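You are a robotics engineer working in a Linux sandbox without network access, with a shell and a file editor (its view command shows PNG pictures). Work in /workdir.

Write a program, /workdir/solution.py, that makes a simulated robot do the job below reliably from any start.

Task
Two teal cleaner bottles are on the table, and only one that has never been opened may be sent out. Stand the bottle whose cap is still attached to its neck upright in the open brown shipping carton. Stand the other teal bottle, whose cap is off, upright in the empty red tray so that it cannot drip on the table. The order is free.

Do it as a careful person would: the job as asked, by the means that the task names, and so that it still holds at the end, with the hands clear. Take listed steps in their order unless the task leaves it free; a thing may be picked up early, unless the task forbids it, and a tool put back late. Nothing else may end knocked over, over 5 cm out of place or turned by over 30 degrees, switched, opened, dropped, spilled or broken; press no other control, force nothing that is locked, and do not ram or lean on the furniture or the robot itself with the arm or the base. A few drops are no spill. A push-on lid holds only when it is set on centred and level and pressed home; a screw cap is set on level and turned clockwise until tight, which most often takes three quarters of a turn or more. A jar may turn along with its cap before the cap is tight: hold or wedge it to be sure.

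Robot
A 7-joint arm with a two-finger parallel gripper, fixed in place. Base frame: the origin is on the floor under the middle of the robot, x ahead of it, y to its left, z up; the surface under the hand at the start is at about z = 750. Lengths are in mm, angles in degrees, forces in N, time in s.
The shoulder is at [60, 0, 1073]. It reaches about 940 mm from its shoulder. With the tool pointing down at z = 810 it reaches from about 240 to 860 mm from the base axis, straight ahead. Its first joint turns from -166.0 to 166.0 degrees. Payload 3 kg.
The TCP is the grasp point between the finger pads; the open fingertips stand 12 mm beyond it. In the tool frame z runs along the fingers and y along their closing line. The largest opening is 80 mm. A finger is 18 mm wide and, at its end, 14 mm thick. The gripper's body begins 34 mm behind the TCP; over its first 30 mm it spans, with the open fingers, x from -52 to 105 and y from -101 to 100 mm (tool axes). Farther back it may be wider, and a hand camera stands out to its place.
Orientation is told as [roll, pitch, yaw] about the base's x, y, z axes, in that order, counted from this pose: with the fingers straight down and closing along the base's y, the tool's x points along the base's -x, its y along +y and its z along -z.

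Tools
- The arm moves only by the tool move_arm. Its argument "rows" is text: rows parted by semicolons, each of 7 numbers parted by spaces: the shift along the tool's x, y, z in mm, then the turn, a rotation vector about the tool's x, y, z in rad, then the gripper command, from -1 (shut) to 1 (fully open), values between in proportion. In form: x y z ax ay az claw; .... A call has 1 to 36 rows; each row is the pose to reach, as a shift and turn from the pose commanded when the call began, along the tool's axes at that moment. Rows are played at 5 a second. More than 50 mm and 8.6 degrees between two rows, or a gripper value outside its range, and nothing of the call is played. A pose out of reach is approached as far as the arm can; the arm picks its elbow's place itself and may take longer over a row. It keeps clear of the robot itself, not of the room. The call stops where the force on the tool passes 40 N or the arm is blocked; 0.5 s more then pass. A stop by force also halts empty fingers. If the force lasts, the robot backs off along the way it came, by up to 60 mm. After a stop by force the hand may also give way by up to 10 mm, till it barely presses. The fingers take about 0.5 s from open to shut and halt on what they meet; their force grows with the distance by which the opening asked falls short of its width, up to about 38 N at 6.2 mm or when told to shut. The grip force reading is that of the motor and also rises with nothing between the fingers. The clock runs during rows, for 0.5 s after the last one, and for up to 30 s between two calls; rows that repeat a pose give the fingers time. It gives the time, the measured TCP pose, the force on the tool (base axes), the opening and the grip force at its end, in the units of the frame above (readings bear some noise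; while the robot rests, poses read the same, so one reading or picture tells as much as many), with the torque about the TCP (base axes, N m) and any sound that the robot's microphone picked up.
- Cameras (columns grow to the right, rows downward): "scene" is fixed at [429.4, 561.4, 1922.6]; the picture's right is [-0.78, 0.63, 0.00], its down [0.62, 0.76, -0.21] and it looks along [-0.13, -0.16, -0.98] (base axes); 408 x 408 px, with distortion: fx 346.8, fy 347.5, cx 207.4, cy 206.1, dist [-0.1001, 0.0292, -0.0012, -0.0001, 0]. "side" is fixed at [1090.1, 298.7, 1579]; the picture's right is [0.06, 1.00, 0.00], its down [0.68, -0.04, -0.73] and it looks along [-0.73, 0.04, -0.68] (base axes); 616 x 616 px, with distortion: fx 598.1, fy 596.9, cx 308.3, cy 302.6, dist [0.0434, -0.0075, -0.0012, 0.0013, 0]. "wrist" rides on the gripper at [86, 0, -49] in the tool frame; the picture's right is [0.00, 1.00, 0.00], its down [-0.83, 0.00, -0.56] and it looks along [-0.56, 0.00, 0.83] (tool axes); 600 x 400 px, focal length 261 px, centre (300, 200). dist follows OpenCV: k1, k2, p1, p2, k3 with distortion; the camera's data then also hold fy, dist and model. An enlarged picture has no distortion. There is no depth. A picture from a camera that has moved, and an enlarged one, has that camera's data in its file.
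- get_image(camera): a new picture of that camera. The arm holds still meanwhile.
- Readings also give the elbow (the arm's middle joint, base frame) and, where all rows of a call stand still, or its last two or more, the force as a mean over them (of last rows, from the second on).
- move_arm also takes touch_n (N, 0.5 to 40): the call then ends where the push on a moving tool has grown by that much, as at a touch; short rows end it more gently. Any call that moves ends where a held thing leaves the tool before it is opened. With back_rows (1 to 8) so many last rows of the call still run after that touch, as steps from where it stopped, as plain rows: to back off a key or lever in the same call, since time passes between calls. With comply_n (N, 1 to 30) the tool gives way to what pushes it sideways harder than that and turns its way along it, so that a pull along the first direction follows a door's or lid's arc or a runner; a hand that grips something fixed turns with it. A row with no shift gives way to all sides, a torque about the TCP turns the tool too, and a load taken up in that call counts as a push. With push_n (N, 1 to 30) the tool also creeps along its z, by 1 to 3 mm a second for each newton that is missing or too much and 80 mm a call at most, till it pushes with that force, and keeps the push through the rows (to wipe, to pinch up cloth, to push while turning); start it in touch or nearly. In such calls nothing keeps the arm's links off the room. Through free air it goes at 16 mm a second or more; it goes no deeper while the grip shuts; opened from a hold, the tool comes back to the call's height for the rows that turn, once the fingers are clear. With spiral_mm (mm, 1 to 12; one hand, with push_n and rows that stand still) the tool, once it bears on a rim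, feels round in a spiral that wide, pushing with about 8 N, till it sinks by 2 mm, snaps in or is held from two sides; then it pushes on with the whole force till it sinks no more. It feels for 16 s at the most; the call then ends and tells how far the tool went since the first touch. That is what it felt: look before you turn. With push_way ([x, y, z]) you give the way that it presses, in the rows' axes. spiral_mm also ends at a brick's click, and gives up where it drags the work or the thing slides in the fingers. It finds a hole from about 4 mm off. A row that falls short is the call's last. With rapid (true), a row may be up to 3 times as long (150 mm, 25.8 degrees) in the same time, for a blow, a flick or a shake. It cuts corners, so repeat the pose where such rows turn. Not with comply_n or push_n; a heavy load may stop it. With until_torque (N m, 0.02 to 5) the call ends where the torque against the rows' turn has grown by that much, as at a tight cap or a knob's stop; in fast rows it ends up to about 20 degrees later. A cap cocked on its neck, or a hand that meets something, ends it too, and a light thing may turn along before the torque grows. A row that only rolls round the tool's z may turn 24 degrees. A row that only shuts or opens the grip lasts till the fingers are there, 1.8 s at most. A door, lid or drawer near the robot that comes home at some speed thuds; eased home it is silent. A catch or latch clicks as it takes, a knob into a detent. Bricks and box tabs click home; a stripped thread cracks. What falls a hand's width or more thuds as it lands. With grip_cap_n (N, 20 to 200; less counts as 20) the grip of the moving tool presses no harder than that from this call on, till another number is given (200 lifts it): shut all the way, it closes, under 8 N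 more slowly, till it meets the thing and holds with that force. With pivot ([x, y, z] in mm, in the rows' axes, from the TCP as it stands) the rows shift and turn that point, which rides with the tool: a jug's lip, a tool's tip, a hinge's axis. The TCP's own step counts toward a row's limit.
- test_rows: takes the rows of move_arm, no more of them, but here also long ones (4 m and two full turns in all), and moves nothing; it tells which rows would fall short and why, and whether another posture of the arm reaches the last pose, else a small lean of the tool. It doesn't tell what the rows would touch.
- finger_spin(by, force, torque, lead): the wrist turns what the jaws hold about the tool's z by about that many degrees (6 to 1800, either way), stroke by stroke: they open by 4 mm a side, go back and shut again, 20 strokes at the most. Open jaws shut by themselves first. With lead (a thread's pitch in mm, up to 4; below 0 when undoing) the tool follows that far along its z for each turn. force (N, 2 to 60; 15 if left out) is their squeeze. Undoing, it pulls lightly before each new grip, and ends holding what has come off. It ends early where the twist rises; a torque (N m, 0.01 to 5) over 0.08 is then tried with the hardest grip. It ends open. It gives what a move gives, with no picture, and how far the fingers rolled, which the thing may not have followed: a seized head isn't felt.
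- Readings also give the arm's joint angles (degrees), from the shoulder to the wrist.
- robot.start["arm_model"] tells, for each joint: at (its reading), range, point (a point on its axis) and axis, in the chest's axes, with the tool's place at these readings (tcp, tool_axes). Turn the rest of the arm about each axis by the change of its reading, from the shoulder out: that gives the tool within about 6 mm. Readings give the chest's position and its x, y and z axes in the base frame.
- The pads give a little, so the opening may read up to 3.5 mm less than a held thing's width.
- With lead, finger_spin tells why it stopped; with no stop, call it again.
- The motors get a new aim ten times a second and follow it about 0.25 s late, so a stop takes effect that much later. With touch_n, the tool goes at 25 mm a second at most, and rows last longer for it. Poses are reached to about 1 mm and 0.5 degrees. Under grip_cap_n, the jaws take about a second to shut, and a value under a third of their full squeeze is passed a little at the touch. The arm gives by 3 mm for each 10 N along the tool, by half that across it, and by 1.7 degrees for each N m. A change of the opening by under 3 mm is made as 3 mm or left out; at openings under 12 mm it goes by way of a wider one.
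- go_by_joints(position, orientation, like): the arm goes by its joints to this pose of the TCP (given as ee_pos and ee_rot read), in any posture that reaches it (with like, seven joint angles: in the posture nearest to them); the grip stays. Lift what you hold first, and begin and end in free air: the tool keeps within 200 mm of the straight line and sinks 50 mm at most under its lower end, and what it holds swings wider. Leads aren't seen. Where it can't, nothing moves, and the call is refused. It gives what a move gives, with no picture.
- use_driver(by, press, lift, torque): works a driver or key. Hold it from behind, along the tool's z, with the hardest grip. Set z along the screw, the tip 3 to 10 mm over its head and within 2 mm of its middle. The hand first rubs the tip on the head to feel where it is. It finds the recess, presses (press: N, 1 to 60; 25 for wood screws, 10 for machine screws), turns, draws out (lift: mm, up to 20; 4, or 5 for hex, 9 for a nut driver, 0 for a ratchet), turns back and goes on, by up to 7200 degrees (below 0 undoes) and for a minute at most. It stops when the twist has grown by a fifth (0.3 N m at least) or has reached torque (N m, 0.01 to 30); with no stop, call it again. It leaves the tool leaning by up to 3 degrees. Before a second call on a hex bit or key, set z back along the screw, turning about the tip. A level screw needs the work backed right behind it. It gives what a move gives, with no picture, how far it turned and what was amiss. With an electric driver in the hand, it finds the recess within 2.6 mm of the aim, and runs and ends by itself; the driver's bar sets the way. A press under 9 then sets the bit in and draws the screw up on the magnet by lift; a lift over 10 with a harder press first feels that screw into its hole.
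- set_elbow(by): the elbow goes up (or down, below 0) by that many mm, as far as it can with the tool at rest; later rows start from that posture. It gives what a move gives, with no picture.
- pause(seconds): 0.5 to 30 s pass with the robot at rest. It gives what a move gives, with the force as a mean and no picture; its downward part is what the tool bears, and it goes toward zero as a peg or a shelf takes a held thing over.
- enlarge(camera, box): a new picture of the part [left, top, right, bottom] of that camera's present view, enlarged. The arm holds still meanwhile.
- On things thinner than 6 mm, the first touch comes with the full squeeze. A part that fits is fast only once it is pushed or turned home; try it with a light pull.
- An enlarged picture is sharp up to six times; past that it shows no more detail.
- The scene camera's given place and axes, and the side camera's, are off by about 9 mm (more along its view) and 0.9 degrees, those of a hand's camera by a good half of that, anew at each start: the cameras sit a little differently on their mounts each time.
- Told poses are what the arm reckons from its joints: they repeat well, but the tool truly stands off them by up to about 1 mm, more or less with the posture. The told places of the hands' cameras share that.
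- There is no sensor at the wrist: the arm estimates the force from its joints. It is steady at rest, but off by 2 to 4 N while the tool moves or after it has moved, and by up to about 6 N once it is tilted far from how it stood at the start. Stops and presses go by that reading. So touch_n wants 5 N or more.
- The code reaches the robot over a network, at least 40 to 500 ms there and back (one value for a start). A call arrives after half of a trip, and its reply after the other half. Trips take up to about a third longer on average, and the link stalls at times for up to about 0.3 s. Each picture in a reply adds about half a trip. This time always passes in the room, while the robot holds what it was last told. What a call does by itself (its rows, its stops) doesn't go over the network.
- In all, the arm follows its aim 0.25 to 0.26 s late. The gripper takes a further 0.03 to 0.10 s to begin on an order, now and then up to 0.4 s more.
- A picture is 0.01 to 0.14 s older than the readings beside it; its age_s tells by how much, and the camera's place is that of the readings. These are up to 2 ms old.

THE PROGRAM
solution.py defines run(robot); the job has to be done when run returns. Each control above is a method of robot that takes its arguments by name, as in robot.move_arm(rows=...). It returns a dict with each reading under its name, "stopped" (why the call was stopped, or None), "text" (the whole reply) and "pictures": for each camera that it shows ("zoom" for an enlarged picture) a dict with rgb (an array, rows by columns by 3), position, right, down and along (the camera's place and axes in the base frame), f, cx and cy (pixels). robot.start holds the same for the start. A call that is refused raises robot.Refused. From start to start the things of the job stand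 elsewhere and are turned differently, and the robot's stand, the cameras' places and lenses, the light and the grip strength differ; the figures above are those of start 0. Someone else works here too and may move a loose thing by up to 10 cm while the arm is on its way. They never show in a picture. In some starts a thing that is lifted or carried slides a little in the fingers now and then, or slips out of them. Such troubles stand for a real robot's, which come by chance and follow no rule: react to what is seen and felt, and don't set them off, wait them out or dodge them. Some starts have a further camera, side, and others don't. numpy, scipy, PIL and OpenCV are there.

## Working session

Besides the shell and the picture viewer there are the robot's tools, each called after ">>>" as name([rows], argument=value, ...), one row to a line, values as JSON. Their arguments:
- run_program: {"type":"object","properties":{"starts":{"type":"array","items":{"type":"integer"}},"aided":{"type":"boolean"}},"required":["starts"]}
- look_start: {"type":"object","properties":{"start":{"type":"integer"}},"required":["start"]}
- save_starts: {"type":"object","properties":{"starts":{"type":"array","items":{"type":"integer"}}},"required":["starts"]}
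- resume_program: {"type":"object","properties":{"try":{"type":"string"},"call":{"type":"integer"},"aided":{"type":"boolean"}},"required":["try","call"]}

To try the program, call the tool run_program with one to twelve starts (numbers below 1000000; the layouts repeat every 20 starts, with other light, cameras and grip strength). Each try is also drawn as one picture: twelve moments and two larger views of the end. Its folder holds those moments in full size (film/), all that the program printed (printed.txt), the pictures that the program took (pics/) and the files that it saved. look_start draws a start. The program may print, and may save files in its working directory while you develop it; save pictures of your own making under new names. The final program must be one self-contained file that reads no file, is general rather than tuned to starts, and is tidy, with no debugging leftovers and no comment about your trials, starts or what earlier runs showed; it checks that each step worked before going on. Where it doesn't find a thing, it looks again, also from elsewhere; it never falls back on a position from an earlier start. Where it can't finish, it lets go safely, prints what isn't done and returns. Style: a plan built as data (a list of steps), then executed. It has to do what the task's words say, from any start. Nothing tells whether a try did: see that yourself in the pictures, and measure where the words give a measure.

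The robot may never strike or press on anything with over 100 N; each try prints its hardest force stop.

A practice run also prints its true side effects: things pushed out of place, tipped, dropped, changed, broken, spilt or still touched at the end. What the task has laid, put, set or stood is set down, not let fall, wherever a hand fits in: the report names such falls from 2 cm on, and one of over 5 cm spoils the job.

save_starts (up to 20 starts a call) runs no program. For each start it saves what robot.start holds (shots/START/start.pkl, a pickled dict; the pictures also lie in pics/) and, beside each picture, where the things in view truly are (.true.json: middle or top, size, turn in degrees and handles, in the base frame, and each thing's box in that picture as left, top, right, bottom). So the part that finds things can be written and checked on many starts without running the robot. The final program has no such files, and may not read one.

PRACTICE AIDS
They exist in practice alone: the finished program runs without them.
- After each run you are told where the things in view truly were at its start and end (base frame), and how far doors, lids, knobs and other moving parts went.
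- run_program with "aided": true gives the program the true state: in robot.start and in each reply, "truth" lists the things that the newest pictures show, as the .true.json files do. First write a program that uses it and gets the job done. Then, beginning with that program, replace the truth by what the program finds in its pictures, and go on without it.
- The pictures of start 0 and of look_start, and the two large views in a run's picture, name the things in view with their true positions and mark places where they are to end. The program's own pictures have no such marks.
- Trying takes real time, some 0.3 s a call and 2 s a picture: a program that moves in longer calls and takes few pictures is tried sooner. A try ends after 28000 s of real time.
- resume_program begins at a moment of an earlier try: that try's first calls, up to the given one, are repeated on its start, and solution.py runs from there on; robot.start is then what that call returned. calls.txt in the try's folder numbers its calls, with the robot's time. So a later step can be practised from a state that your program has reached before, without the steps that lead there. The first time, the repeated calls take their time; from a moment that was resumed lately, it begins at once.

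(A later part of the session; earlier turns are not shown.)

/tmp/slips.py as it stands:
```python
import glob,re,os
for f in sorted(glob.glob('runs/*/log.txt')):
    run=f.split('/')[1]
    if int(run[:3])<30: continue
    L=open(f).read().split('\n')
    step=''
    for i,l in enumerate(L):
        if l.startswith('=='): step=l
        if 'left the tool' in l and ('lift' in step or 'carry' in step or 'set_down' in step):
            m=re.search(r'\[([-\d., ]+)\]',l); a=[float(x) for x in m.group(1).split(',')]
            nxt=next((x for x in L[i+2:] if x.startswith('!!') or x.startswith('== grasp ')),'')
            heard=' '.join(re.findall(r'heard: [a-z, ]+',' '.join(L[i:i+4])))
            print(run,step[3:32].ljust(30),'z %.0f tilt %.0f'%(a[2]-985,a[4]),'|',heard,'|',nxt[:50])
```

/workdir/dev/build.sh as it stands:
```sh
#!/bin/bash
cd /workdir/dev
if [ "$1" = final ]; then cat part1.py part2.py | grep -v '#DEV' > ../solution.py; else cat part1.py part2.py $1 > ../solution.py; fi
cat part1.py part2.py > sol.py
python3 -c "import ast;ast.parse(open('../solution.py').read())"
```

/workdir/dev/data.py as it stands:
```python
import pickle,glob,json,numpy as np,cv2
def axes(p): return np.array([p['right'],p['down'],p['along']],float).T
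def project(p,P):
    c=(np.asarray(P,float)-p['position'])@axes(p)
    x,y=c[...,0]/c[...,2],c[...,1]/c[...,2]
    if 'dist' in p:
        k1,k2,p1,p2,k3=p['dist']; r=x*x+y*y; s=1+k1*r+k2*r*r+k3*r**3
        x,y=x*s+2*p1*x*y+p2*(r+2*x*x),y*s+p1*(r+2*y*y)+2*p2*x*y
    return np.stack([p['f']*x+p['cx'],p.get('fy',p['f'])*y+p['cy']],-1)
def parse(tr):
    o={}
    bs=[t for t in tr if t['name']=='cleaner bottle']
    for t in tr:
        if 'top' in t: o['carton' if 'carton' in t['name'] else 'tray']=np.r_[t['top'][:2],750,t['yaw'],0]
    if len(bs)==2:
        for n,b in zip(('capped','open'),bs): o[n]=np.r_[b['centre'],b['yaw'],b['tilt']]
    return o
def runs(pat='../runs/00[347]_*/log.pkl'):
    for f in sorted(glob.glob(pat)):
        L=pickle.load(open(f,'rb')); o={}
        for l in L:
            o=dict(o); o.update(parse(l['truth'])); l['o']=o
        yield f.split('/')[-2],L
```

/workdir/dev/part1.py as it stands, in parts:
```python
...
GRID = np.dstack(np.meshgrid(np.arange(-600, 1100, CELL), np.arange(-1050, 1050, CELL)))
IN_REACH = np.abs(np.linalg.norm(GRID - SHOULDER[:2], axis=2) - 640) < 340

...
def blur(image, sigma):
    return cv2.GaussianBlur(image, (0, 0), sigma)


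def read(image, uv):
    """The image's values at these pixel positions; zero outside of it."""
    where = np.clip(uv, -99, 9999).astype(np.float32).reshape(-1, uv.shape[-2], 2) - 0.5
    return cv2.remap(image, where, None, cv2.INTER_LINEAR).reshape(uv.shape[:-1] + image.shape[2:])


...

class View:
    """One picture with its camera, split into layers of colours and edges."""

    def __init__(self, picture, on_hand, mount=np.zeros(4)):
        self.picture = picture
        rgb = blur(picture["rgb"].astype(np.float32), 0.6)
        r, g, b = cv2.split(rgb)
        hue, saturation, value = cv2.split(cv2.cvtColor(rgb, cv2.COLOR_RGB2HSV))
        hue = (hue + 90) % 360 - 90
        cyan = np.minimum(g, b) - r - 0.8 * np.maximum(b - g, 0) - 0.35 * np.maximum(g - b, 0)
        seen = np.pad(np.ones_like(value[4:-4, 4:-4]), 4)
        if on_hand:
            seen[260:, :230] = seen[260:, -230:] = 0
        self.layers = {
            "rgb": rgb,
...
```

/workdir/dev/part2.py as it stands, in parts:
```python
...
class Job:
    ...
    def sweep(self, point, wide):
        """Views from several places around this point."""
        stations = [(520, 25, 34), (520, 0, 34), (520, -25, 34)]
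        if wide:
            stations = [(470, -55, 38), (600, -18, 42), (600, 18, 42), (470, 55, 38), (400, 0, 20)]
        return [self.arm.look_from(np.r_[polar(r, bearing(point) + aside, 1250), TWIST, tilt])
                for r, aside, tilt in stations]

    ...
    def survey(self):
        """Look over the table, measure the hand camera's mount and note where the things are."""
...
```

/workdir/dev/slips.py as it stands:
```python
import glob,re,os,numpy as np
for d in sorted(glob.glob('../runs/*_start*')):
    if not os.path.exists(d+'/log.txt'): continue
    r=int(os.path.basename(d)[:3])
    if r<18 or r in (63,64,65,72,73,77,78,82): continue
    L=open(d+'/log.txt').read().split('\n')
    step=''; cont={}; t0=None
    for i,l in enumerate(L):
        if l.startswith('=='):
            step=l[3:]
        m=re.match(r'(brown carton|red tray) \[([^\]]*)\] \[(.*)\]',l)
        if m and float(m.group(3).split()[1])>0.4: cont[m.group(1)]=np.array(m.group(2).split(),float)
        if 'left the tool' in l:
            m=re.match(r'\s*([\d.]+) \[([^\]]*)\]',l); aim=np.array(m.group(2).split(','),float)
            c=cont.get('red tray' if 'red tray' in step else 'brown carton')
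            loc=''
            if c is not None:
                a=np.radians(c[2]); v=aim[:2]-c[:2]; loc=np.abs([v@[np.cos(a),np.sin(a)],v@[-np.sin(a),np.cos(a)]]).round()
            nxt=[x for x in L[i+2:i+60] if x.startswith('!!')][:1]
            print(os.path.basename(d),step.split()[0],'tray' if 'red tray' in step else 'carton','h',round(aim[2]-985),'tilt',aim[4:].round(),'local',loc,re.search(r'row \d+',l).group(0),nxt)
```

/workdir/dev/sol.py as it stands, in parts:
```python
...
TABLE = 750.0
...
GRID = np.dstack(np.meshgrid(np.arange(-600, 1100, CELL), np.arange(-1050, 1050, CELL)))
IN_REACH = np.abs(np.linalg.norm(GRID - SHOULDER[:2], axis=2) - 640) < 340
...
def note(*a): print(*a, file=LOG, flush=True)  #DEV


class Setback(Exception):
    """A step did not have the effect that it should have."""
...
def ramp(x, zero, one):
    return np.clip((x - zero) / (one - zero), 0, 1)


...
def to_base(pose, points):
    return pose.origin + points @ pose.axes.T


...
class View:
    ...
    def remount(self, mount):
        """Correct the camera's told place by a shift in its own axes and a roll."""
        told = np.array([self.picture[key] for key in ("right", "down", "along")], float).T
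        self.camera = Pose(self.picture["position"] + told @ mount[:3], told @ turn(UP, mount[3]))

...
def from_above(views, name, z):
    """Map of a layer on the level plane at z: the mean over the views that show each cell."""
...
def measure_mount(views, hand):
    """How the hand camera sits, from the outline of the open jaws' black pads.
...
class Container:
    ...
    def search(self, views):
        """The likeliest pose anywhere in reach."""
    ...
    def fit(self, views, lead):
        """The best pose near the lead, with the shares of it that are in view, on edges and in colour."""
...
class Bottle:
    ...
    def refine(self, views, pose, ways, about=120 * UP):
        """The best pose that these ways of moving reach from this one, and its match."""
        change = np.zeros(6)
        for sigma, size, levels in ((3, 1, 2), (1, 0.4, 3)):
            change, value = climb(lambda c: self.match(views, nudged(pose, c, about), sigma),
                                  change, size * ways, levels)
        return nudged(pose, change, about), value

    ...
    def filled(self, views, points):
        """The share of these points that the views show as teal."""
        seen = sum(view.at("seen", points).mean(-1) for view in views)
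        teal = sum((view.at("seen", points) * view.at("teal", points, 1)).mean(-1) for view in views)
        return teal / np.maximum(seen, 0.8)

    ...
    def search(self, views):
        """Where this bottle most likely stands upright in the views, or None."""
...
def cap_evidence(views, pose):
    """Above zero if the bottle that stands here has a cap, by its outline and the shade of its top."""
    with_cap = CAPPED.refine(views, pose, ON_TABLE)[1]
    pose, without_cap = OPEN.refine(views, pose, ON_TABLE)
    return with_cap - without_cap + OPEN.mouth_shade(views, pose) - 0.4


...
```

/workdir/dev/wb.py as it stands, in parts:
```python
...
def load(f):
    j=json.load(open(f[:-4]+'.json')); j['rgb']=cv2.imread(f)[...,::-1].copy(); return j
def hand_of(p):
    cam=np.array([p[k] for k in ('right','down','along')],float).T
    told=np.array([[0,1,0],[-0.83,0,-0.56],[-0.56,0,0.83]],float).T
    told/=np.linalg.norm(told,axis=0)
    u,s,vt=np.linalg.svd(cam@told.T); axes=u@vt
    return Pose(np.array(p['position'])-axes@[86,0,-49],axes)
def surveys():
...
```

```bash
cd /workdir/dev; sed -i "s/step.split()\[0\]/(step.split()+['?'])[0]/" slips.py; python3 slips.py | cut -c1-170
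```

```text
018_start4 carry carton h 73 tilt [-0.] local [225.  89.] row 5 ['!! the brown carton is no longer where it was']
018_start4 carry tray h 75 tilt [15.] local [217.  15.] row 5 []
019_start21 carry tray h 73 tilt [10.] local [327. 140.] row 5 ['!! the bottle slipped out of the fingers']
019_start21 carry tray h 74 tilt [10.] local [149. 161.] row 1 ['!! the open bottle was not found']
019_start26 carry tray h 74 tilt [5.] local [ 33. 210.] row 5 []
019_start30 carry tray h 27 tilt [-0.] local [375.  37.] row 5 ['!! the red tray is no longer where it was']
019_start30 carry tray h 74 tilt [-0.] local [366.  33.] row 5 []
020_start0 ? carton h 74 tilt [0.] local  row 5 []
020_start0 ? carton h 74 tilt [0.] local  row 5 []
020_start0 ? carton h 62 tilt [15.] local  row 4 []
020_start0 ? carton h 71 tilt [15.] local  row 4 []
020_start0 ? carton h 74 tilt [15.] local  row 5 []
020_start0 ? carton h 67 tilt [0.] local  row 4 []
020_start12 ? carton h 74 tilt [-0.] local  row 5 []
020_start12 ? carton h 68 tilt [0.] local  row 4 []
020_start12 ? carton h 65 tilt [15.] local  row 4 []
020_start12 ? carton h 71 tilt [-0.] local  row 4 []
020_start12 ? carton h 71 tilt [0.] local  row 4 []
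020_start12 ? carton h 74 tilt [15.] local  row 5 []
020_start12 ? carton h 74 tilt [-0.] local  row 5 []
020_start12 ? carton h 71 tilt [0.] local  row 4 []
020_start13 ? carton h 74 tilt [-0.] local  row 6 []
020_start19 ? carton h 72 tilt [-0.] local  row 4 []
020_start19 ? carton h 74 tilt [0.] local  row 5 []
020_start19 ? carton h 67 tilt [15.] local  row 4 []
020_start19 ? carton h 74 tilt [15.] local  row 5 []
020_start21 ? carton h 74 tilt [15.] local  row 5 []
020_start21 ? carton h 75 tilt [0.] local  row 5 []
020_start21 ? carton h 74 tilt [15.] local  row 5 []
020_start21 ? carton h 32 tilt [0.] local  row 2 []
020_start21 ? carton h 75 tilt [15.] local  row 5 []
020_start21 ? carton h 74 tilt [-0.] local  row 6 []
020_start21 ? carton h 73 tilt [0.] local  row 5 []
020_start21 ? carton h 72 tilt [15.] local  row 4 []
020_start21 ? carton h 71 tilt [0.] local  row 4 []
020_start21 ? carton h 75 tilt [-0.] local  row 7 []
020_start26 ? carton h 73 tilt [15.] local  row 5 []
020_start26 ? carton h 67 tilt [15.] local  row 4 []
020_start26 ? carton h 74 tilt [15.] local  row 5 []
020_start26 ? carton h 74 tilt [0.] local  row 5 []
020_start3 ? carton h 73 tilt [15.] local  row 5 []
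020_start3 ? carton h 71 tilt [0.] local  row 4 []
020_start3 ? carton h 70 tilt [0.] local  row 4 []
020_start3 ? carton h 74 tilt [15.] local  row 5 []
020_start3 ? carton h 74 tilt [15.] local  row 5 []
020_start3 ? carton h 67 tilt [0.] local  row 4 []
020_start3 ? carton h 74 tilt [-0.] local  row 7 []
020_start30 ? carton h 74 tilt [0.] local  row 5 []
020_start30 ? carton h 75 tilt [0.] local  row 5 []
020_start30 ? carton h 74 tilt [15.] local  row 7 []
020_start4 ? carton h 68 tilt [15.] local  row 4 []
020_start4 ? carton h 25 tilt [0.] local  row 4 []
020_start4 ? carton h 73 tilt [-0.] local  row 5 []
020_start4 ? carton h 74 tilt [15.] local  row 5 []
020_start4 ? carton h 67 tilt [-0.] local  row 4 []
020_start4 ? carton h 34 tilt [0.] local  row 2 []
020_start4 ? carton h 10 tilt [15.] local  row 5 []
020_start4 ? carton h 74 tilt [0.] local  row 6 []
020_start7 ? carton h 75 tilt [-0.] local  row 5 []
020_start7 ? carton h 75 tilt [0.] local  row 7 []
021_start13 ? carton h 74 tilt [0.] local  row 4 []
022_start7 ? carton h 75 tilt [0.] local  row 4 []
030_start35 carry carton h 74 tilt [-0.] local [229. 206.] row 5 ['!! the capped bottle was not found']
030_start35 carry tray h 74 tilt [5.] local [205.  33.] row 5 ['!! the bottle slipped out of the fingers']
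030_start35 carry tray h 75 tilt [10.] local [204.  32.] row 5 []
030_start38 carry tray h 72 tilt [0.] local [246. 117.] row 4 []
030_start39 carry tray h 74 tilt [10.] local [ 23. 409.] row 6 []
036_start0 ? carton h 74 tilt [25.] local  row 11 []
036_start0 ? carton h 49 tilt [0.] local  row 7 []
036_start0 ? carton h 46 tilt [0.] local  row 7 []
036_start0 ? carton h 67 tilt [0.] local  row 10 []
036_start12 ? carton h 60 tilt [25.] local  row 9 []
036_start12 ? carton h 50 tilt [25.] local  row 7 []
036_start12 ? carton h 48 tilt [25.] local  row 7 []
036_start12 ? carton h 45 tilt [25.] local  row 7 []
036_start12 ? carton h 42 tilt [25.] local  row 6 []
036_start12 ? carton h 48 tilt [25.] local  row 7 []
036_start12 ? carton h 62 tilt [0.] local  row 9 []
036_start12 ? carton h 69 tilt [-0.] local  row 10 []
036_start12 ? carton h 45 tilt [0.] local  row 7 []
036_start21 ? carton h 49 tilt [25.] local  row 7 []
036_start21 ? carton h 51 tilt [25.] local  row 7 []
036_start21 ? carton h 28 tilt [26.] local  row 5 []
036_start21 ? carton h 75 tilt [25.] local  row 11 []
036_start21 ? carton h 55 tilt [0.] local  row 8 []
036_start21 ? carton h 42 tilt [0.] local  row 6 []
036_start3 ? carton h 40 tilt [25.] local  row 6 []
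036_start3 ? carton h 59 tilt [25.] local  row 8 []
036_start3 ? carton h 53 tilt [25.] local  row 8 []
036_start3 ? carton h 62 tilt [25.] local  row 9 []
036_start3 ? carton h 62 tilt [25.] local  row 9 []
036_start3 ? carton h 62 tilt [25.] local  row 9 []
036_start3 ? carton h 39 tilt [25.] local  row 6 []
036_start4 ? carton h 47 tilt [25.] local  row 7 []
036_start7 ? carton h 39 tilt [25.] local  row 6 []
036_start7 ? carton h 64 tilt [25.] local  row 9 []
036_start7 ? carton h 58 tilt [25.] local  row 8 []
036_start7 ? carton h 64 tilt [25.] local  row 9 []
036_start7 ? carton h 46 tilt [25.] local  row 7 []
036_start7 ? carton h 50 tilt [-0.] local  row 7 []
036_start7 ? carton h 74 tilt [0.] local  row 11 []
037_start0 ? carton h 50 tilt [25.] local  row 9 []
037_start0 ? carton h 43 tilt [25.] local  row 8 []
037_start0 ? carton h 44 tilt [-0.] local  row 8 []
037_start0 ? carton h 61 tilt [-0.] local  row 11 []
037_start12 ? carton h 38 tilt [25.] local  row 7 []
037_start12 ? carton h 44 tilt [25.] local  row 8 []
037_start12 ? carton h 58 tilt [25.] local  row 10 []
037_start3 ? carton h 57 tilt [25.] local  row 10 []
037_start3 ? carton h 57 tilt [25.] local  row 10 []
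038_start12 lift tray h 40 tilt [25.] local [290. 279.] row 6 ['!! the bottle slipped out of the fingers']
038_start12 lift tray h 64 tilt [25.] local [284. 277.] row 9 []
038_start3 carry carton h 79 tilt [-0.] local [ 66. 262.] row 6 ['!! the capped bottle has fallen over']
038_start3 stand_up carton h -44 tilt [-0.] local [103. 327.] row 14 ['!! the capped bottle has fallen over']Traceback (most recent call last):
  File "/workdir/dev/slips.py", line 14, in <module>
    m=re.match(r'\s*([\d.]+) \[([^\]]*)\]',l); aim=np.array(m.group(2).split(','),float)
                                                            ^^^^^^^
AttributeError: 'NoneType' object has no attribute 'group'
```

```bash
cd /workdir/dev; sed -i "s/if r<18 or r in (63,64,65,72,73,77,78,82): continue/if r not in (59,60,61,62,79,81): continue/; s/,re.search(r'row \\\\d+',l).group(0),nxt/,nxt/; s/if 'left the tool' in l:/if 'left the tool' in l and re.match(r'\\\\s*[\\\\d.]+ \\\\[',l):/" slips.py; python3 slips.py | cut -c1-170; cat routes.py | head -50
```

```text
059_start47 lift carton h 66 tilt [-0.] local [ 46. 201.] ['!! the bottle slipped out of the fingers']
059_start47 carry tray h 74 tilt [0.] local [263.  52.] []
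059_start50 lift tray h 48 tilt [-0.] local [378.  41.] ['!! the bottle slipped out of the fingers']
059_start50 carry tray h 74 tilt [0.] local [285.  27.] []
059_start51 lift tray h 46 tilt [0.] local [ 17. 302.] []
061_start53 carry tray h 74 tilt [25.] local [224.  22.] []
061_start59 lift tray h 74 tilt [10.] local [ 23. 433.] ['!! the bottle slipped out of the fingers']
061_start59 carry tray h 74 tilt [10.] local [ 10. 370.] ['!! the bottle slipped out of the fingers']
061_start59 lift tray h 42 tilt [10.] local [ 13. 401.] ['!! the bottle slipped out of the fingers']
061_start59 carry tray h 74 tilt [10.] local [  8. 335.] []
061_start60 lift tray h 42 tilt [0.] local [157. 281.] []
061_start61 carry tray h 75 tilt [10.] local [230. 155.] []
079_start53 lift tray h 74 tilt [25.] local [333.  73.] ['!! the open bottle has fallen over']
079_start72 carry tray h 75 tilt [25.] local [234. 233.] ['!! the open bottle has fallen over']
081_start53 carry tray h 74 tilt [10.] local [225.  19.] []
import pickle,json,glob,time
from sol import *
import data
class R: pass
tiles=[]
for s in range(20):
    st=pickle.load(open(f'../shots/{s}/start.pkl','rb'))
    tr=json.load(open(glob.glob(f'../shots/{s}/pics/*scene.true.json')[0]))['things']
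    o=data.parse(tr)
    if len(o)<4:
        for name,L in data.runs():
            if name.endswith(f'start{s}'): o=L[0]['o'] if len(L[0]['o'])==4 else next(l['o'] for l in L if len(l['o'])==4)
    r=R(); r.start=st
    job=Job(r)
    for th,k in ((CAPPED,'capped'),(OPEN,'open'),(CARTON,'carton'),(TRAY,'tray')):
        job.known[th]=standing(o[k][0],o[k][1],o[k][3])
    v=View(st['pictures']['scene'],False)
    job.bare=blur(ramp(from_above([v], "bare", TABLE) + from_above([v], "teal", TABLE), 0, 0.7), 6)
    pts=np.dstack([GRID,np.full(GRID.shape[:2],TABLE)])
    top=np.clip(v.at('rgb',pts),0,255).astype(np.uint8).copy()
    t=time.time()
    for b,c,col in ((CAPPED,CARTON,(255,255,0)),(OPEN,TRAY,(255,0,255))):
        way=job.route(b,job.known[b],c)
        cv2.polylines(top,[cell_of(way).astype(np.int32)],False,col,1)
        print(s,b.name,round(way[:,2].max()-750),len(way)*6,end=' | ')
        job.known[b]=standing(*job.known[c].origin[:2],0)
    print(round(time.time()-t,2))
    m=cell_of(np.mean([p.origin for p in job.known.values()],0)).astype(int)
    top=np.pad(top,((100,100),(100,100),(0,0)))
    tiles.append(cv2.resize(top[m[1]+100-85:m[1]+100+85,m[0]+100-85:m[0]+100+85][::-1],None,fx=1.8,fy=1.8))
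img=np.vstack([np.hstack(tiles[i:i+5]) for i in range(0,20,5)])
cv2.imwrite('../view/routes.png',img[...,::-1])
```

>>> save_starts(starts=[1000,1001,1002,1003,1004,1005,1006,1007,1008,1009,1010,1011,1012,1013,1014,1015,1016,1017,1018,1019])

```text
shots/1000: start.pkl, pics/000_scene.true.json, pics/000_wrist.true.json, pics/000_side.true.json
shots/1001: start.pkl, pics/000_scene.true.json, pics/000_wrist.true.json, pics/000_side.true.json
shots/1002: start.pkl, pics/000_scene.true.json, pics/000_wrist.true.json, pics/000_side.true.json
shots/1003: start.pkl, pics/000_scene.true.json, pics/000_wrist.true.json, pics/000_side.true.json
shots/1004: start.pkl, pics/000_scene.true.json, pics/000_wrist.true.json, pics/000_side.true.json
shots/1005: start.pkl, pics/000_scene.true.json, pics/000_wrist.true.json, pics/000_side.true.json
shots/1006: start.pkl, pics/000_scene.true.json, pics/000_wrist.true.json, pics/000_side.true.json
shots/1007: start.pkl, pics/000_scene.true.json, pics/000_wrist.true.json, pics/000_side.true.json
shots/1008: start.pkl, pics/000_scene.true.json, pics/000_wrist.true.json, pics/000_side.true.json
shots/1009: start.pkl, pics/000_scene.true.json, pics/000_wrist.true.json, pics/000_side.true.json
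shots/1010: start.pkl, pics/000_scene.true.json, pics/000_wrist.true.json, pics/000_side.true.json
shots/1011: start.pkl, pics/000_scene.true.json, pics/000_wrist.true.json, pics/000_side.true.json
shots/1012: start.pkl, pics/000_scene.true.json, pics/000_wrist.true.json, pics/000_side.true.json
shots/1013: start.pkl, pics/000_scene.true.json, pics/000_wrist.true.json, pics/000_side.true.json
shots/1014: start.pkl, pics/000_scene.true.json, pics/000_wrist.true.json, pics/000_side.true.json
shots/1015: start.pkl, pics/000_scene.true.json, pics/000_wrist.true.json, pics/000_side.true.json
shots/1016: start.pkl, pics/000_scene.true.json, pics/000_wrist.true.json, pics/000_side.true.json
shots/1017: start.pkl, pics/000_scene.true.json, pics/000_wrist.true.json, pics/000_side.true.json
shots/1018: start.pkl, pics/000_scene.true.json, pics/000_wrist.true.json, pics/000_side.true.json
shots/1019: start.pkl, pics/000_scene.true.json, pics/000_wrist.true.json, pics/000_side.true.json
```

```bash
cd /workdir/dev; grep -n "View(\|remount\|self.mount\|arm.mount" part1.py part2.py; df -h /workdir | tail -1
```

```text
part1.py:204:        self.remount(mount)
part1.py:206:    def remount(self, mount):
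part1.py:291:        view.remount(mount)
part1.py:294:    view.remount(np.zeros(4))
part2.py:72:        self.mount = np.zeros(4)
part2.py:147:        return View(self.robot.get_image(camera="wrist")["pictures"]["wrist"], True, self.mount)
part2.py:308:        fixed = [View(picture, False) for name, picture in self.robot.start["pictures"].items() if name != "wrist"]
part2.py:321:        self.arm.mount = mount
part2.py:323:            view.remount(mount)
/dev/vda        252G  5.2G   76G   7% /
```

```bash
cd /workdir/dev; cp part1.py part1_v83.py; cp part2.py part2_v83.py; python3 - <<'E'
s=open('part1.py').read()
a='''class View:
    """One picture with its camera, split into layers of colours and edges."""

    def __init__(self, picture, on_hand, mount=np.zeros(4)):
        self.picture = picture
        rgb = blur(picture["rgb"].astype(np.float32), 0.6)
'''
b='''def white_balance(pictures):
    """Gains for red, green and blue that give the palest parts of these pictures the colour PALE."""
    pixels = np.vstack([picture["rgb"].reshape(-1, 3) for picture in pictures])
    paleness = pixels.min(1)
    return PALE / np.maximum(pixels[paleness >= np.percentile(paleness, 80)].mean(0), 1)


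class View:
    """One picture with its camera, split into layers of colours and edges."""

    def __init__(self, picture, on_hand, gains=1, mount=np.zeros(4)):
        self.picture = picture
        rgb = blur((picture["rgb"] * gains).astype(np.float32), 0.6)
'''
assert s.count(a)==1; s=s.replace(a,b)
a='''IN_REACH = '''
i=s.index(a); j=s.index('\n',i)+1
s=s[:j]+'PALE = np.array([205.0, 198.0, 186.0])  # the colour tests are made for pictures in which pale grey looks like this\n'+s[j:]
open('part1.py','w').write(s)
s=open('part2.py').read()
for a,b in (('        self.mount = np.zeros(4)\n','        self.gains, self.mount = np.ones(3), np.zeros(4)\n'),
 ('["wrist"], True, self.mount)','["wrist"], True, self.gains, self.mount)')):
    assert s.count(a)==1; s=s.replace(a,b)
open('part2.py','w').write(s)
E
sed -n 304,332p part2.py
```

```text
        return pose

    def survey(self):
        """Look over the table, measure the hand camera's mount and note where the things are."""
        fixed = [View(picture, False) for name, picture in self.robot.start["pictures"].items() if name != "wrist"]
        if fixed:
            teal = blur(from_above(fixed, "teal", TABLE + 150), 4) * IN_REACH
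            if teal.max() > 0.2:
                self.middle = GRID[teal > 0.5 * teal.max()].mean(0)
        for wide in (False, True):
            views = self.sweep(self.middle, wide)
            mount, contrast = measure_mount(views, self.arm.pose)
            note("mount", mount, contrast)  #DEV
            if contrast > 0.4:
                break
        else:
            raise Setback("the finger pads were not seen")
        self.arm.mount = mount
        for view in views:
            view.remount(mount)
        self.bare = blur(ramp(from_above(views, "bare", TABLE) + from_above(views, "teal", TABLE), 0, 0.7), 6)
        for thing in (CAPPED, OPEN, CARTON, TRAY):
            lead = thing.search(views)
            if lead:
                self.known[thing] = lead

    def locate(self, bottle, container):
        """Look at the container, then at the bottle and its neighbour."""
        self.find(container)
```

>>> save_starts(starts=[1020,1021,1022,1023,1024,1025,1026,1027,1028,1029,1030,1031,1032,1033,1034,1035,1036,1037,1038,1039])

```text
shots/1020: start.pkl, pics/000_scene.true.json, pics/000_wrist.true.json, pics/000_side.true.json
shots/1021: start.pkl, pics/000_scene.true.json, pics/000_wrist.true.json, pics/000_side.true.json
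shots/1022: start.pkl, pics/000_scene.true.json, pics/000_wrist.true.json, pics/000_side.true.json
shots/1023: start.pkl, pics/000_scene.true.json, pics/000_wrist.true.json, pics/000_side.true.json
shots/1024: start.pkl, pics/000_scene.true.json, pics/000_wrist.true.json, pics/000_side.true.json
shots/1025: start.pkl, pics/000_scene.true.json, pics/000_wrist.true.json, pics/000_side.true.json
shots/1026: start.pkl, pics/000_scene.true.json, pics/000_wrist.true.json, pics/000_side.true.json
shots/1027: start.pkl, pics/000_scene.true.json, pics/000_wrist.true.json, pics/000_side.true.json
shots/1028: start.pkl, pics/000_scene.true.json, pics/000_wrist.true.json, pics/000_side.true.json
shots/1029: start.pkl, pics/000_scene.true.json, pics/000_wrist.true.json, pics/000_side.true.json
shots/1030: start.pkl, pics/000_scene.true.json, pics/000_wrist.true.json, pics/000_side.true.json
shots/1031: start.pkl, pics/000_scene.true.json, pics/000_wrist.true.json, pics/000_side.true.json
shots/1032: start.pkl, pics/000_scene.true.json, pics/000_wrist.true.json, pics/000_side.true.json
shots/1033: start.pkl, pics/000_scene.true.json, pics/000_wrist.true.json
shots/1034: start.pkl, pics/000_scene.true.json, pics/000_wrist.true.json, pics/000_side.true.json
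shots/1035: start.pkl, pics/000_scene.true.json, pics/000_wrist.true.json, pics/000_side.true.json
shots/1036: start.pkl, pics/000_scene.true.json, pics/000_wrist.true.json, pics/000_side.true.json
shots/1037: start.pkl, pics/000_scene.true.json, pics/000_wrist.true.json, pics/000_side.true.json
shots/1038: start.pkl, pics/000_scene.true.json, pics/000_wrist.true.json, pics/000_side.true.json
shots/1039: start.pkl, pics/000_scene.true.json, pics/000_wrist.true.json, pics/000_side.true.json
```

>>> save_starts(starts=[1040,1041,1042,1043,1044,1045,1046,1047,1048,1049,1050,1051,1052,1053,1054,1055,1056,1057,1058,1059])

```text
shots/1040: start.pkl, pics/000_scene.true.json, pics/000_wrist.true.json, pics/000_side.true.json
shots/1041: start.pkl, pics/000_scene.true.json, pics/000_wrist.true.json, pics/000_side.true.json
shots/1042: start.pkl, pics/000_scene.true.json, pics/000_wrist.true.json, pics/000_side.true.json
shots/1043: start.pkl, pics/000_scene.true.json, pics/000_wrist.true.json, pics/000_side.true.json
shots/1044: start.pkl, pics/000_scene.true.json, pics/000_wrist.true.json, pics/000_side.true.json
shots/1045: start.pkl, pics/000_scene.true.json, pics/000_wrist.true.json, pics/000_side.true.json
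shots/1046: start.pkl, pics/000_scene.true.json, pics/000_wrist.true.json, pics/000_side.true.json
shots/1047: start.pkl, pics/000_scene.true.json, pics/000_wrist.true.json, pics/000_side.true.json
shots/1048: start.pkl, pics/000_scene.true.json, pics/000_wrist.true.json, pics/000_side.true.json
shots/1049: start.pkl, pics/000_scene.true.json, pics/000_wrist.true.json, pics/000_side.true.json
shots/1050: start.pkl, pics/000_scene.true.json, pics/000_wrist.true.json, pics/000_side.true.json
shots/1051: start.pkl, pics/000_scene.true.json, pics/000_wrist.true.json, pics/000_side.true.json
shots/1052: start.pkl, pics/000_scene.true.json, pics/000_wrist.true.json, pics/000_side.true.json
shots/1053: start.pkl, pics/000_scene.true.json, pics/000_wrist.true.json, pics/000_side.true.json
shots/1054: start.pkl, pics/000_scene.true.json, pics/000_wrist.true.json, pics/000_side.true.json
shots/1055: start.pkl, pics/000_scene.true.json, pics/000_wrist.true.json, pics/000_side.true.json
shots/1056: start.pkl, pics/000_scene.true.json, pics/000_wrist.true.json, pics/000_side.true.json
shots/1057: start.pkl, pics/000_scene.true.json, pics/000_wrist.true.json, pics/000_side.true.json
shots/1058: start.pkl, pics/000_scene.true.json, pics/000_wrist.true.json, pics/000_side.true.json
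shots/1059: start.pkl, pics/000_scene.true.json, pics/000_wrist.true.json, pics/000_side.true.json
```

>>> save_starts(starts=[1060,1061,1062,1063,1064,1065,1066,1067,1068,1069,1070,1071,1072,1073,1074,1075,1076,1077,1078,1079])

```text
shots/1060: start.pkl, pics/000_scene.true.json, pics/000_wrist.true.json, pics/000_side.true.json
shots/1061: start.pkl, pics/000_scene.true.json, pics/000_wrist.true.json, pics/000_side.true.json
shots/1062: start.pkl, pics/000_scene.true.json, pics/000_wrist.true.json
shots/1063: start.pkl, pics/000_scene.true.json, pics/000_wrist.true.json, pics/000_side.true.json
shots/1064: start.pkl, pics/000_scene.true.json, pics/000_wrist.true.json, pics/000_side.true.json
shots/1065: start.pkl, pics/000_scene.true.json, pics/000_wrist.true.json, pics/000_side.true.json
shots/1066: start.pkl, pics/000_scene.true.json, pics/000_wrist.true.json, pics/000_side.true.json
shots/1067: start.pkl, pics/000_scene.true.json, pics/000_wrist.true.json, pics/000_side.true.json
shots/1068: start.pkl, pics/000_scene.true.json, pics/000_wrist.true.json, pics/000_side.true.json
shots/1069: start.pkl, pics/000_scene.true.json, pics/000_wrist.true.json, pics/000_side.true.json
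shots/1070: start.pkl, pics/000_scene.true.json, pics/000_wrist.true.json, pics/000_side.true.json
shots/1071: start.pkl, pics/000_scene.true.json, pics/000_wrist.true.json, pics/000_side.true.json
shots/1072: start.pkl, pics/000_scene.true.json, pics/000_wrist.true.json, pics/000_side.true.json
shots/1073: start.pkl, pics/000_scene.true.json, pics/000_wrist.true.json, pics/000_side.true.json
shots/1074: start.pkl, pics/000_scene.true.json, pics/000_wrist.true.json, pics/000_side.true.json
shots/1075: start.pkl, pics/000_scene.true.json, pics/000_wrist.true.json, pics/000_side.true.json
shots/1076: start.pkl, pics/000_scene.true.json, pics/000_wrist.true.json, pics/000_side.true.json
shots/1077: start.pkl, pics/000_scene.true.json, pics/000_wrist.true.json, pics/000_side.true.json
shots/1078: start.pkl, pics/000_scene.true.json, pics/000_wrist.true.json, pics/000_side.true.json
shots/1079: start.pkl, pics/000_scene.true.json, pics/000_wrist.true.json, pics/000_side.true.json
```

>>> save_starts(starts=[1080,1081,1082,1083,1084,1085,1086,1087,1088,1089,1090,1091,1092,1093,1094,1095,1096,1097,1098,1099])

```text
shots/1080: start.pkl, pics/000_scene.true.json, pics/000_wrist.true.json, pics/000_side.true.json
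shots/1081: start.pkl, pics/000_scene.true.json, pics/000_wrist.true.json, pics/000_side.true.json
shots/1082: start.pkl, pics/000_scene.true.json, pics/000_wrist.true.json, pics/000_side.true.json
shots/1083: start.pkl, pics/000_scene.true.json, pics/000_wrist.true.json, pics/000_side.true.json
shots/1084: start.pkl, pics/000_scene.true.json, pics/000_wrist.true.json, pics/000_side.true.json
shots/1085: start.pkl, pics/000_scene.true.json, pics/000_wrist.true.json, pics/000_side.true.json
shots/1086: start.pkl, pics/000_scene.true.json, pics/000_wrist.true.json, pics/000_side.true.json
shots/1087: start.pkl, pics/000_scene.true.json, pics/000_wrist.true.json, pics/000_side.true.json
shots/1088: start.pkl, pics/000_scene.true.json, pics/000_wrist.true.json, pics/000_side.true.json
shots/1089: start.pkl, pics/000_scene.true.json, pics/000_wrist.true.json, pics/000_side.true.json
shots/1090: start.pkl, pics/000_scene.true.json, pics/000_wrist.true.json, pics/000_side.true.json
shots/1091: start.pkl, pics/000_scene.true.json, pics/000_wrist.true.json, pics/000_side.true.json
shots/1092: start.pkl, pics/000_scene.true.json, pics/000_wrist.true.json, pics/000_side.true.json
shots/1093: start.pkl, pics/000_scene.true.json, pics/000_wrist.true.json, pics/000_side.true.json
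shots/1094: start.pkl, pics/000_scene.true.json, pics/000_wrist.true.json, pics/000_side.true.json
shots/1095: start.pkl, pics/000_scene.true.json, pics/000_wrist.true.json
shots/1096: start.pkl, pics/000_scene.true.json, pics/000_wrist.true.json, pics/000_side.true.json
shots/1097: start.pkl, pics/000_scene.true.json, pics/000_wrist.true.json, pics/000_side.true.json
shots/1098: start.pkl, pics/000_scene.true.json, pics/000_wrist.true.json, pics/000_side.true.json
shots/1099: start.pkl, pics/000_scene.true.json, pics/000_wrist.true.json, pics/000_side.true.json
```

>>> save_starts(starts=[1100,1101,1102,1103,1104,1105,1106,1107,1108,1109,1110,1111,1112,1113,1114,1115,1116,1117,1118,1119])

```text
shots/1100: start.pkl, pics/000_scene.true.json, pics/000_wrist.true.json, pics/000_side.true.json
shots/1101: start.pkl, pics/000_scene.true.json, pics/000_wrist.true.json, pics/000_side.true.json
shots/1102: start.pkl, pics/000_scene.true.json, pics/000_wrist.true.json, pics/000_side.true.json
shots/1103: start.pkl, pics/000_scene.true.json, pics/000_wrist.true.json, pics/000_side.true.json
shots/1104: start.pkl, pics/000_scene.true.json, pics/000_wrist.true.json, pics/000_side.true.json
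shots/1105: start.pkl, pics/000_scene.true.json, pics/000_wrist.true.json, pics/000_side.true.json
shots/1106: start.pkl, pics/000_scene.true.json, pics/000_wrist.true.json, pics/000_side.true.json
shots/1107: start.pkl, pics/000_scene.true.json, pics/000_wrist.true.json, pics/000_side.true.json
shots/1108: start.pkl, pics/000_scene.true.json, pics/000_wrist.true.json, pics/000_side.true.json
shots/1109: start.pkl, pics/000_scene.true.json, pics/000_wrist.true.json, pics/000_side.true.json
shots/1110: start.pkl, pics/000_scene.true.json, pics/000_wrist.true.json, pics/000_side.true.json
shots/1111: start.pkl, pics/000_scene.true.json, pics/000_wrist.true.json, pics/000_side.true.json
shots/1112: start.pkl, pics/000_scene.true.json, pics/000_wrist.true.json, pics/000_side.true.json
shots/1113: start.pkl, pics/000_scene.true.json, pics/000_wrist.true.json, pics/000_side.true.json
shots/1114: start.pkl, pics/000_scene.true.json, pics/000_wrist.true.json, pics/000_side.true.json
shots/1115: start.pkl, pics/000_scene.true.json, pics/000_wrist.true.json, pics/000_side.true.json
shots/1116: start.pkl, pics/000_scene.true.json, pics/000_wrist.true.json, pics/000_side.true.json
shots/1117: start.pkl, pics/000_scene.true.json, pics/000_wrist.true.json, pics/000_side.true.json
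shots/1118: start.pkl, pics/000_scene.true.json, pics/000_wrist.true.json, pics/000_side.true.json
shots/1119: start.pkl, pics/000_scene.true.json, pics/000_wrist.true.json, pics/000_side.true.json
```

>>> save_starts(starts=[1120,1121,1122,1123,1124,1125,1126,1127,1128,1129,1130,1131,1132,1133,1134,1135,1136,1137,1138,1139])

```text
shots/1120: start.pkl, pics/000_scene.true.json, pics/000_wrist.true.json, pics/000_side.true.json
shots/1121: start.pkl, pics/000_scene.true.json, pics/000_wrist.true.json, pics/000_side.true.json
shots/1122: start.pkl, pics/000_scene.true.json, pics/000_wrist.true.json, pics/000_side.true.json
shots/1123: start.pkl, pics/000_scene.true.json, pics/000_wrist.true.json, pics/000_side.true.json
shots/1124: start.pkl, pics/000_scene.true.json, pics/000_wrist.true.json, pics/000_side.true.json
shots/1125: start.pkl, pics/000_scene.true.json, pics/000_wrist.true.json, pics/000_side.true.json
shots/1126: start.pkl, pics/000_scene.true.json, pics/000_wrist.true.json, pics/000_side.true.json
shots/1127: start.pkl, pics/000_scene.true.json, pics/000_wrist.true.json, pics/000_side.true.json
shots/1128: start.pkl, pics/000_scene.true.json, pics/000_wrist.true.json, pics/000_side.true.json
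shots/1129: start.pkl, pics/000_scene.true.json, pics/000_wrist.true.json, pics/000_side.true.json
shots/1130: start.pkl, pics/000_scene.true.json, pics/000_wrist.true.json, pics/000_side.true.json
shots/1131: start.pkl, pics/000_scene.true.json, pics/000_wrist.true.json, pics/000_side.true.json
shots/1132: start.pkl, pics/000_scene.true.json, pics/000_wrist.true.json, pics/000_side.true.json
shots/1133: start.pkl, pics/000_scene.true.json, pics/000_wrist.true.json, pics/000_side.true.json
shots/1134: start.pkl, pics/000_scene.true.json, pics/000_wrist.true.json, pics/000_side.true.json
shots/1135: start.pkl, pics/000_scene.true.json, pics/000_wrist.true.json, pics/000_side.true.json
shots/1136: start.pkl, pics/000_scene.true.json, pics/000_wrist.true.json, pics/000_side.true.json
shots/1137: start.pkl, pics/000_scene.true.json, pics/000_wrist.true.json, pics/000_side.true.json
shots/1138: start.pkl, pics/000_scene.true.json, pics/000_wrist.true.json, pics/000_side.true.json
shots/1139: start.pkl, pics/000_scene.true.json, pics/000_wrist.true.json, pics/000_side.true.json
```

>>> save_starts(starts=[1140,1141,1142,1143,1144,1145,1146,1147,1148,1149,1150,1151,1152,1153,1154,1155,1156,1157,1158,1159])

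```text
shots/1140: start.pkl, pics/000_scene.true.json, pics/000_wrist.true.json, pics/000_side.true.json
shots/1141: start.pkl, pics/000_scene.true.json, pics/000_wrist.true.json, pics/000_side.true.json
shots/1142: start.pkl, pics/000_scene.true.json, pics/000_wrist.true.json, pics/000_side.true.json
shots/1143: start.pkl, pics/000_scene.true.json, pics/000_wrist.true.json, pics/000_side.true.json
shots/1144: start.pkl, pics/000_scene.true.json, pics/000_wrist.true.json, pics/000_side.true.json
shots/1145: start.pkl, pics/000_scene.true.json, pics/000_wrist.true.json, pics/000_side.true.json
shots/1146: start.pkl, pics/000_scene.true.json, pics/000_wrist.true.json, pics/000_side.true.json
shots/1147: start.pkl, pics/000_scene.true.json, pics/000_wrist.true.json, pics/000_side.true.json
shots/1148: start.pkl, pics/000_scene.true.json, pics/000_wrist.true.json, pics/000_side.true.json
shots/1149: start.pkl, pics/000_scene.true.json, pics/000_wrist.true.json, pics/000_side.true.json
shots/1150: start.pkl, pics/000_scene.true.json, pics/000_wrist.true.json, pics/000_side.true.json
shots/1151: start.pkl, pics/000_scene.true.json, pics/000_wrist.true.json, pics/000_side.true.json
shots/1152: start.pkl, pics/000_scene.true.json, pics/000_wrist.true.json, pics/000_side.true.json
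shots/1153: start.pkl, pics/000_scene.true.json, pics/000_wrist.true.json, pics/000_side.true.json
shots/1154: start.pkl, pics/000_scene.true.json, pics/000_wrist.true.json, pics/000_side.true.json
shots/1155: start.pkl, pics/000_scene.true.json, pics/000_wrist.true.json, pics/000_side.true.json
shots/1156: start.pkl, pics/000_scene.true.json, pics/000_wrist.true.json, pics/000_side.true.json
shots/1157: start.pkl, pics/000_scene.true.json, pics/000_wrist.true.json, pics/000_side.true.json
shots/1158: start.pkl, pics/000_scene.true.json, pics/000_wrist.true.json, pics/000_side.true.json
shots/1159: start.pkl, pics/000_scene.true.json, pics/000_wrist.true.json, pics/000_side.true.json
```

```bash
cd /workdir/dev; python3 - <<'E'
s=open('part2.py').read()
a=s[s.index('    def survey(self):'):s.index('        self.bare = blur(ramp(from_above(views, "bare"')]
b='''    def survey(self):
        """Look over the table, measure the hand camera's colour cast and mount, and note where the things are."""
        arm = self.arm
        fixed = [View(picture, False, white_balance([picture]))
                 for name, picture in self.robot.start["pictures"].items() if name != "wrist"]
        if fixed:
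            teal = blur(from_above(fixed, "teal", TABLE + 150), 4) * IN_REACH
            if teal.max() > 0.2:
                self.middle = GRID[teal > 0.5 * teal.max()].mean(0)
        for wide in (False, True):
            pictures = [view.picture for view in self.sweep(self.middle, wide)]
            arm.gains = white_balance(pictures)
            views = [View(picture, True, arm.gains) for picture in pictures]
            arm.mount, contrast = measure_mount(views, arm.pose)
            note("gains", arm.gains)  #DEV
            note("mount", arm.mount, contrast)  #DEV
            if contrast > 0.4:
                break
        else:
            raise Setback("the finger pads were not seen")
        for view in views:
            view.remount(arm.mount)
'''
s=s.replace(a,b); open('part2.py','w').write(s)
E
./build.sh; cat > cams.py <<'E'
import pickle,glob,numpy as np,cv2
from sol import *
R=[]
for s in range(1000,1160):
    st=pickle.load(open(f'../shots/{s}/start.pkl','rb'))
    p=st['pictures']['wrist']; rgb=p['rgb'].astype(np.float32)
    g=white_balance([p])
    fin=np.median(np.vstack([rgb[350:385,x:x+30].reshape(-1,3) for x in (90,480)]),0)
    gray=rgb.mean(2)
    noise=np.median(np.abs(cv2.Laplacian(gray,cv2.CV_32F)))
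    gr=np.hypot(*np.gradient(gray)); gr2=np.hypot(*np.gradient(blur(gray,2)))
    sharp=np.percentile(gr,99.5)/np.percentile(gr2,99.5)
    R.append((s,g[1],g[0]/g[1],g[2]/g[1],fin[0]/fin[1],fin[2]/fin[1],fin[1],noise,sharp,(rgb.min(2)>245).mean(),p['f']))
R=np.array(R); np.save('cams.npy',R)
for i,n in enumerate('start gain gr gb fin_r fin_b fin_v noise sharp clipped f'.split()):
    if not i: continue
    o=R[np.argsort(R[:,i])]
    print(n,'low',[(int(r[0]),round(r[i],2)) for r in o[:3]],'med',round(np.median(R[:,i]),2),'high',[(int(r[0]),round(r[i],2)) for r in o[-3:]])
E
python3 cams.py | sed 's/np.float64//g'
```

```text
gain low [(1152, (0.8)), (1147, (0.86)), (1053, (0.87))] med 1.03 high [(1094, (1.27)), (1133, (1.4)), (1136, (1.56))]
gr low [(1049, (0.88)), (1103, (0.93)), (1091, (0.95))] med 1.01 high [(1152, (1.06)), (1005, (1.07)), (1061, (1.07))]
gb low [(1149, (0.94)), (1125, (0.95)), (1140, (0.95))] med 1.0 high [(1098, (1.08)), (1049, (1.08)), (1091, (1.1))]
fin_r low [(1001, (0.55)), (1030, (0.78)), (1128, (0.95))] med 1.03 high [(1150, (1.12)), (1103, (1.13)), (1049, (1.21))]
fin_b low [(1091, (0.83)), (1063, (0.83)), (1150, (0.84))] med 0.91 high [(1152, (0.98)), (1086, (0.99)), (1129, (0.99))]
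fin_v low [(1124, (56.0)), (1133, (85.0)), (1136, (91.0))] med 124.5 high [(1105, (180.0)), (1152, (184.0)), (1053, (185.0))]
noise low [(1140, (2.0)), (1010, (2.33)), (1106, (2.33))] med 4.33 high [(1129, (7.33)), (1013, (8.0)), (1144, (8.33))]
sharp low [(1110, (1.82)), (1035, (1.92)), (1071, (1.92))] med 2.71 high [(1098, (3.92)), (1089, (3.99)), (1144, (4.01))]
clipped low [(1001, (0.0)), (1012, (0.0)), (1010, (0.0))] med 0.0 high [(1143, (0.02)), (1147, (0.03)), (1152, (0.07))]
f low [(1000, (260.8)), (1001, (260.8)), (1002, (260.8))] med 260.8 high [(1157, (260.8)), (1158, (260.8)), (1159, (260.8))]
```

```bash
cd /workdir/dev; cat > bench.py <<'E'
import sys,pickle,numpy as np
from multiprocessing import Pool
import wb, sol, final_v83 as old
sol.note=lambda *a:None
def one(item):
    n,(d,fs)=item; ps=[wb.load(f) for f in fs]; hand=wb.hand_of(ps[-1]); out={}
    poses={}
    for tag,M in (('new',sol),('old',old)):
        if tag=='new':
            g=M.white_balance(ps); vs=[M.View(p,True,g) for p in ps]
        else: vs=[M.View(p,True) for p in ps]
        mount,c=M.measure_mount(vs,hand)
        for v in vs: v.remount(mount)
        r={'contrast':c,'mount':mount}
        for k in ('CAPPED','OPEN','CARTON','TRAY'):
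            th=getattr(M,k)
            if tag=='new': poses[k]=th.search(vs)
            p=poses[k]
            if p is None: r[k+' found']=0; continue
            r[k+' found']=1
            if k in('CAPPED','OPEN'):
                p,v=th.refine(vs,p,M.ON_TABLE); r[k+' match']=v; r[k+' fill']=th.filled(vs,M.to_base(p,th.core)); r[k+' cap']=abs(M.cap_evidence(vs,p))
            else:
                f=th.fit(vs,p); r[k+' edges']=f.on_edges; r[k+' colour']=f.in_colour
            r[k+' pos']=p.origin
        r['teal area']=-np.mean([v.layers['teal'].sum() for v in vs])
        out[tag]=r
    return n,out
if __name__=='__main__':
    import cv2; cv2.setNumThreads(1)
    with Pool(2) as P: res=dict(P.map(one,sorted(wb.surveys().items()),1))
    pickle.dump(res,open('bench.pkl','wb'))
    for k in res[0]['new']:
        if k=='mount' or 'pos' in k: continue
        for tag in ('old','new'):
            v=sorted((float(r[tag][k]),n) for n,r in res.items() if k in r[tag])
            print(f'{k:14s}{tag}',' '.join('%.2f@%d'%x for x in v[:5]),'med %.2f'%v[len(v)//2][0])
    print(np.abs([r['new']['mount']-r['old']['mount'] for r in res.values()]).max(0))
E
time python3 bench.py
```

```text
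contrast      old 0.76@72 0.77@10 0.78@33 0.79@78 0.80@80 med 0.87
contrast      new 0.77@78 0.78@72 0.80@52 0.80@80 0.80@21 med 0.87
CAPPED found  old 0.00@3 0.00@35 1.00@0 1.00@1 1.00@2 med 1.00
CAPPED found  new 0.00@3 0.00@35 1.00@0 1.00@1 1.00@2 med 1.00
CAPPED match  old 0.89@80 0.95@8 0.95@36 0.96@6 1.07@60 med 1.29
CAPPED match  new 0.94@8 0.95@36 0.98@6 0.98@80 1.07@60 med 1.30
CAPPED fill   old 0.62@45 0.66@52 0.74@80 0.75@25 0.79@43 med 0.93
CAPPED fill   new 0.79@45 0.84@78 0.84@5 0.85@65 0.85@52 med 0.94
CAPPED cap    old 0.64@8 0.69@60 0.76@6 0.79@36 0.82@48 med 1.06
CAPPED cap    new 0.64@8 0.68@60 0.77@6 0.79@36 0.82@48 med 1.06
OPEN found    old 0.00@21 0.00@53 1.00@0 1.00@1 1.00@2 med 1.00
OPEN found    new 0.00@21 0.00@53 1.00@0 1.00@1 1.00@2 med 1.00
OPEN match    old 1.00@7 1.06@8 1.08@27 1.20@67 1.20@4 med 1.63
OPEN match    new 1.05@8 1.06@7 1.12@27 1.19@67 1.21@47 med 1.63
OPEN fill     old 0.37@80 0.58@40 0.59@52 0.60@45 0.61@78 med 0.84
OPEN fill     new 0.62@69 0.64@40 0.65@78 0.66@80 0.69@60 med 0.84
OPEN cap      old 0.48@8 0.65@7 0.69@64 0.74@80 0.75@27 med 1.04
OPEN cap      new 0.48@8 0.67@64 0.69@7 0.75@1 0.76@27 med 1.04
CARTON found  old 1.00@0 1.00@1 1.00@2 1.00@3 1.00@4 med 1.00
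CARTON found  new 1.00@0 1.00@1 1.00@2 1.00@3 1.00@4 med 1.00
CARTON edges  old 0.48@36 0.48@27 0.48@7 0.49@77 0.49@8 med 0.58
CARTON edges  new 0.48@36 0.49@8 0.49@77 0.49@27 0.49@72 med 0.58
CARTON colour old 0.82@53 0.89@25 0.89@59 0.90@27 0.90@52 med 0.96
CARTON colour new 0.81@53 0.89@59 0.90@27 0.90@25 0.93@31 med 0.96
TRAY found    old 1.00@0 1.00@1 1.00@2 1.00@3 1.00@4 med 1.00
TRAY found    new 1.00@0 1.00@1 1.00@2 1.00@3 1.00@4 med 1.00
TRAY edges    old 0.43@36 0.47@6 0.49@11 0.50@45 0.50@4 med 0.57
TRAY edges    new 0.43@36 0.47@6 0.49@11 0.50@45 0.51@52 med 0.57
TRAY colour   old 0.96@29 0.97@25 0.97@11 0.97@35 0.97@4 med 0.99
TRAY colour   new 0.96@29 0.97@25 0.97@4 0.98@44 0.98@31 med 0.99
teal area     old -6138.50@22 -6058.57@2 -6017.72@42 -5876.30@26 -5736.86@3 med -4843.60
teal area     new -6187.11@42 -6131.01@22 -5829.27@2 -5751.33@26 -5676.63@24 med -4784.52
[0.125 0.125 0.125 0.15 ]
real	4m24.470s
user	8m13.827s
sys	0m12.811s
```

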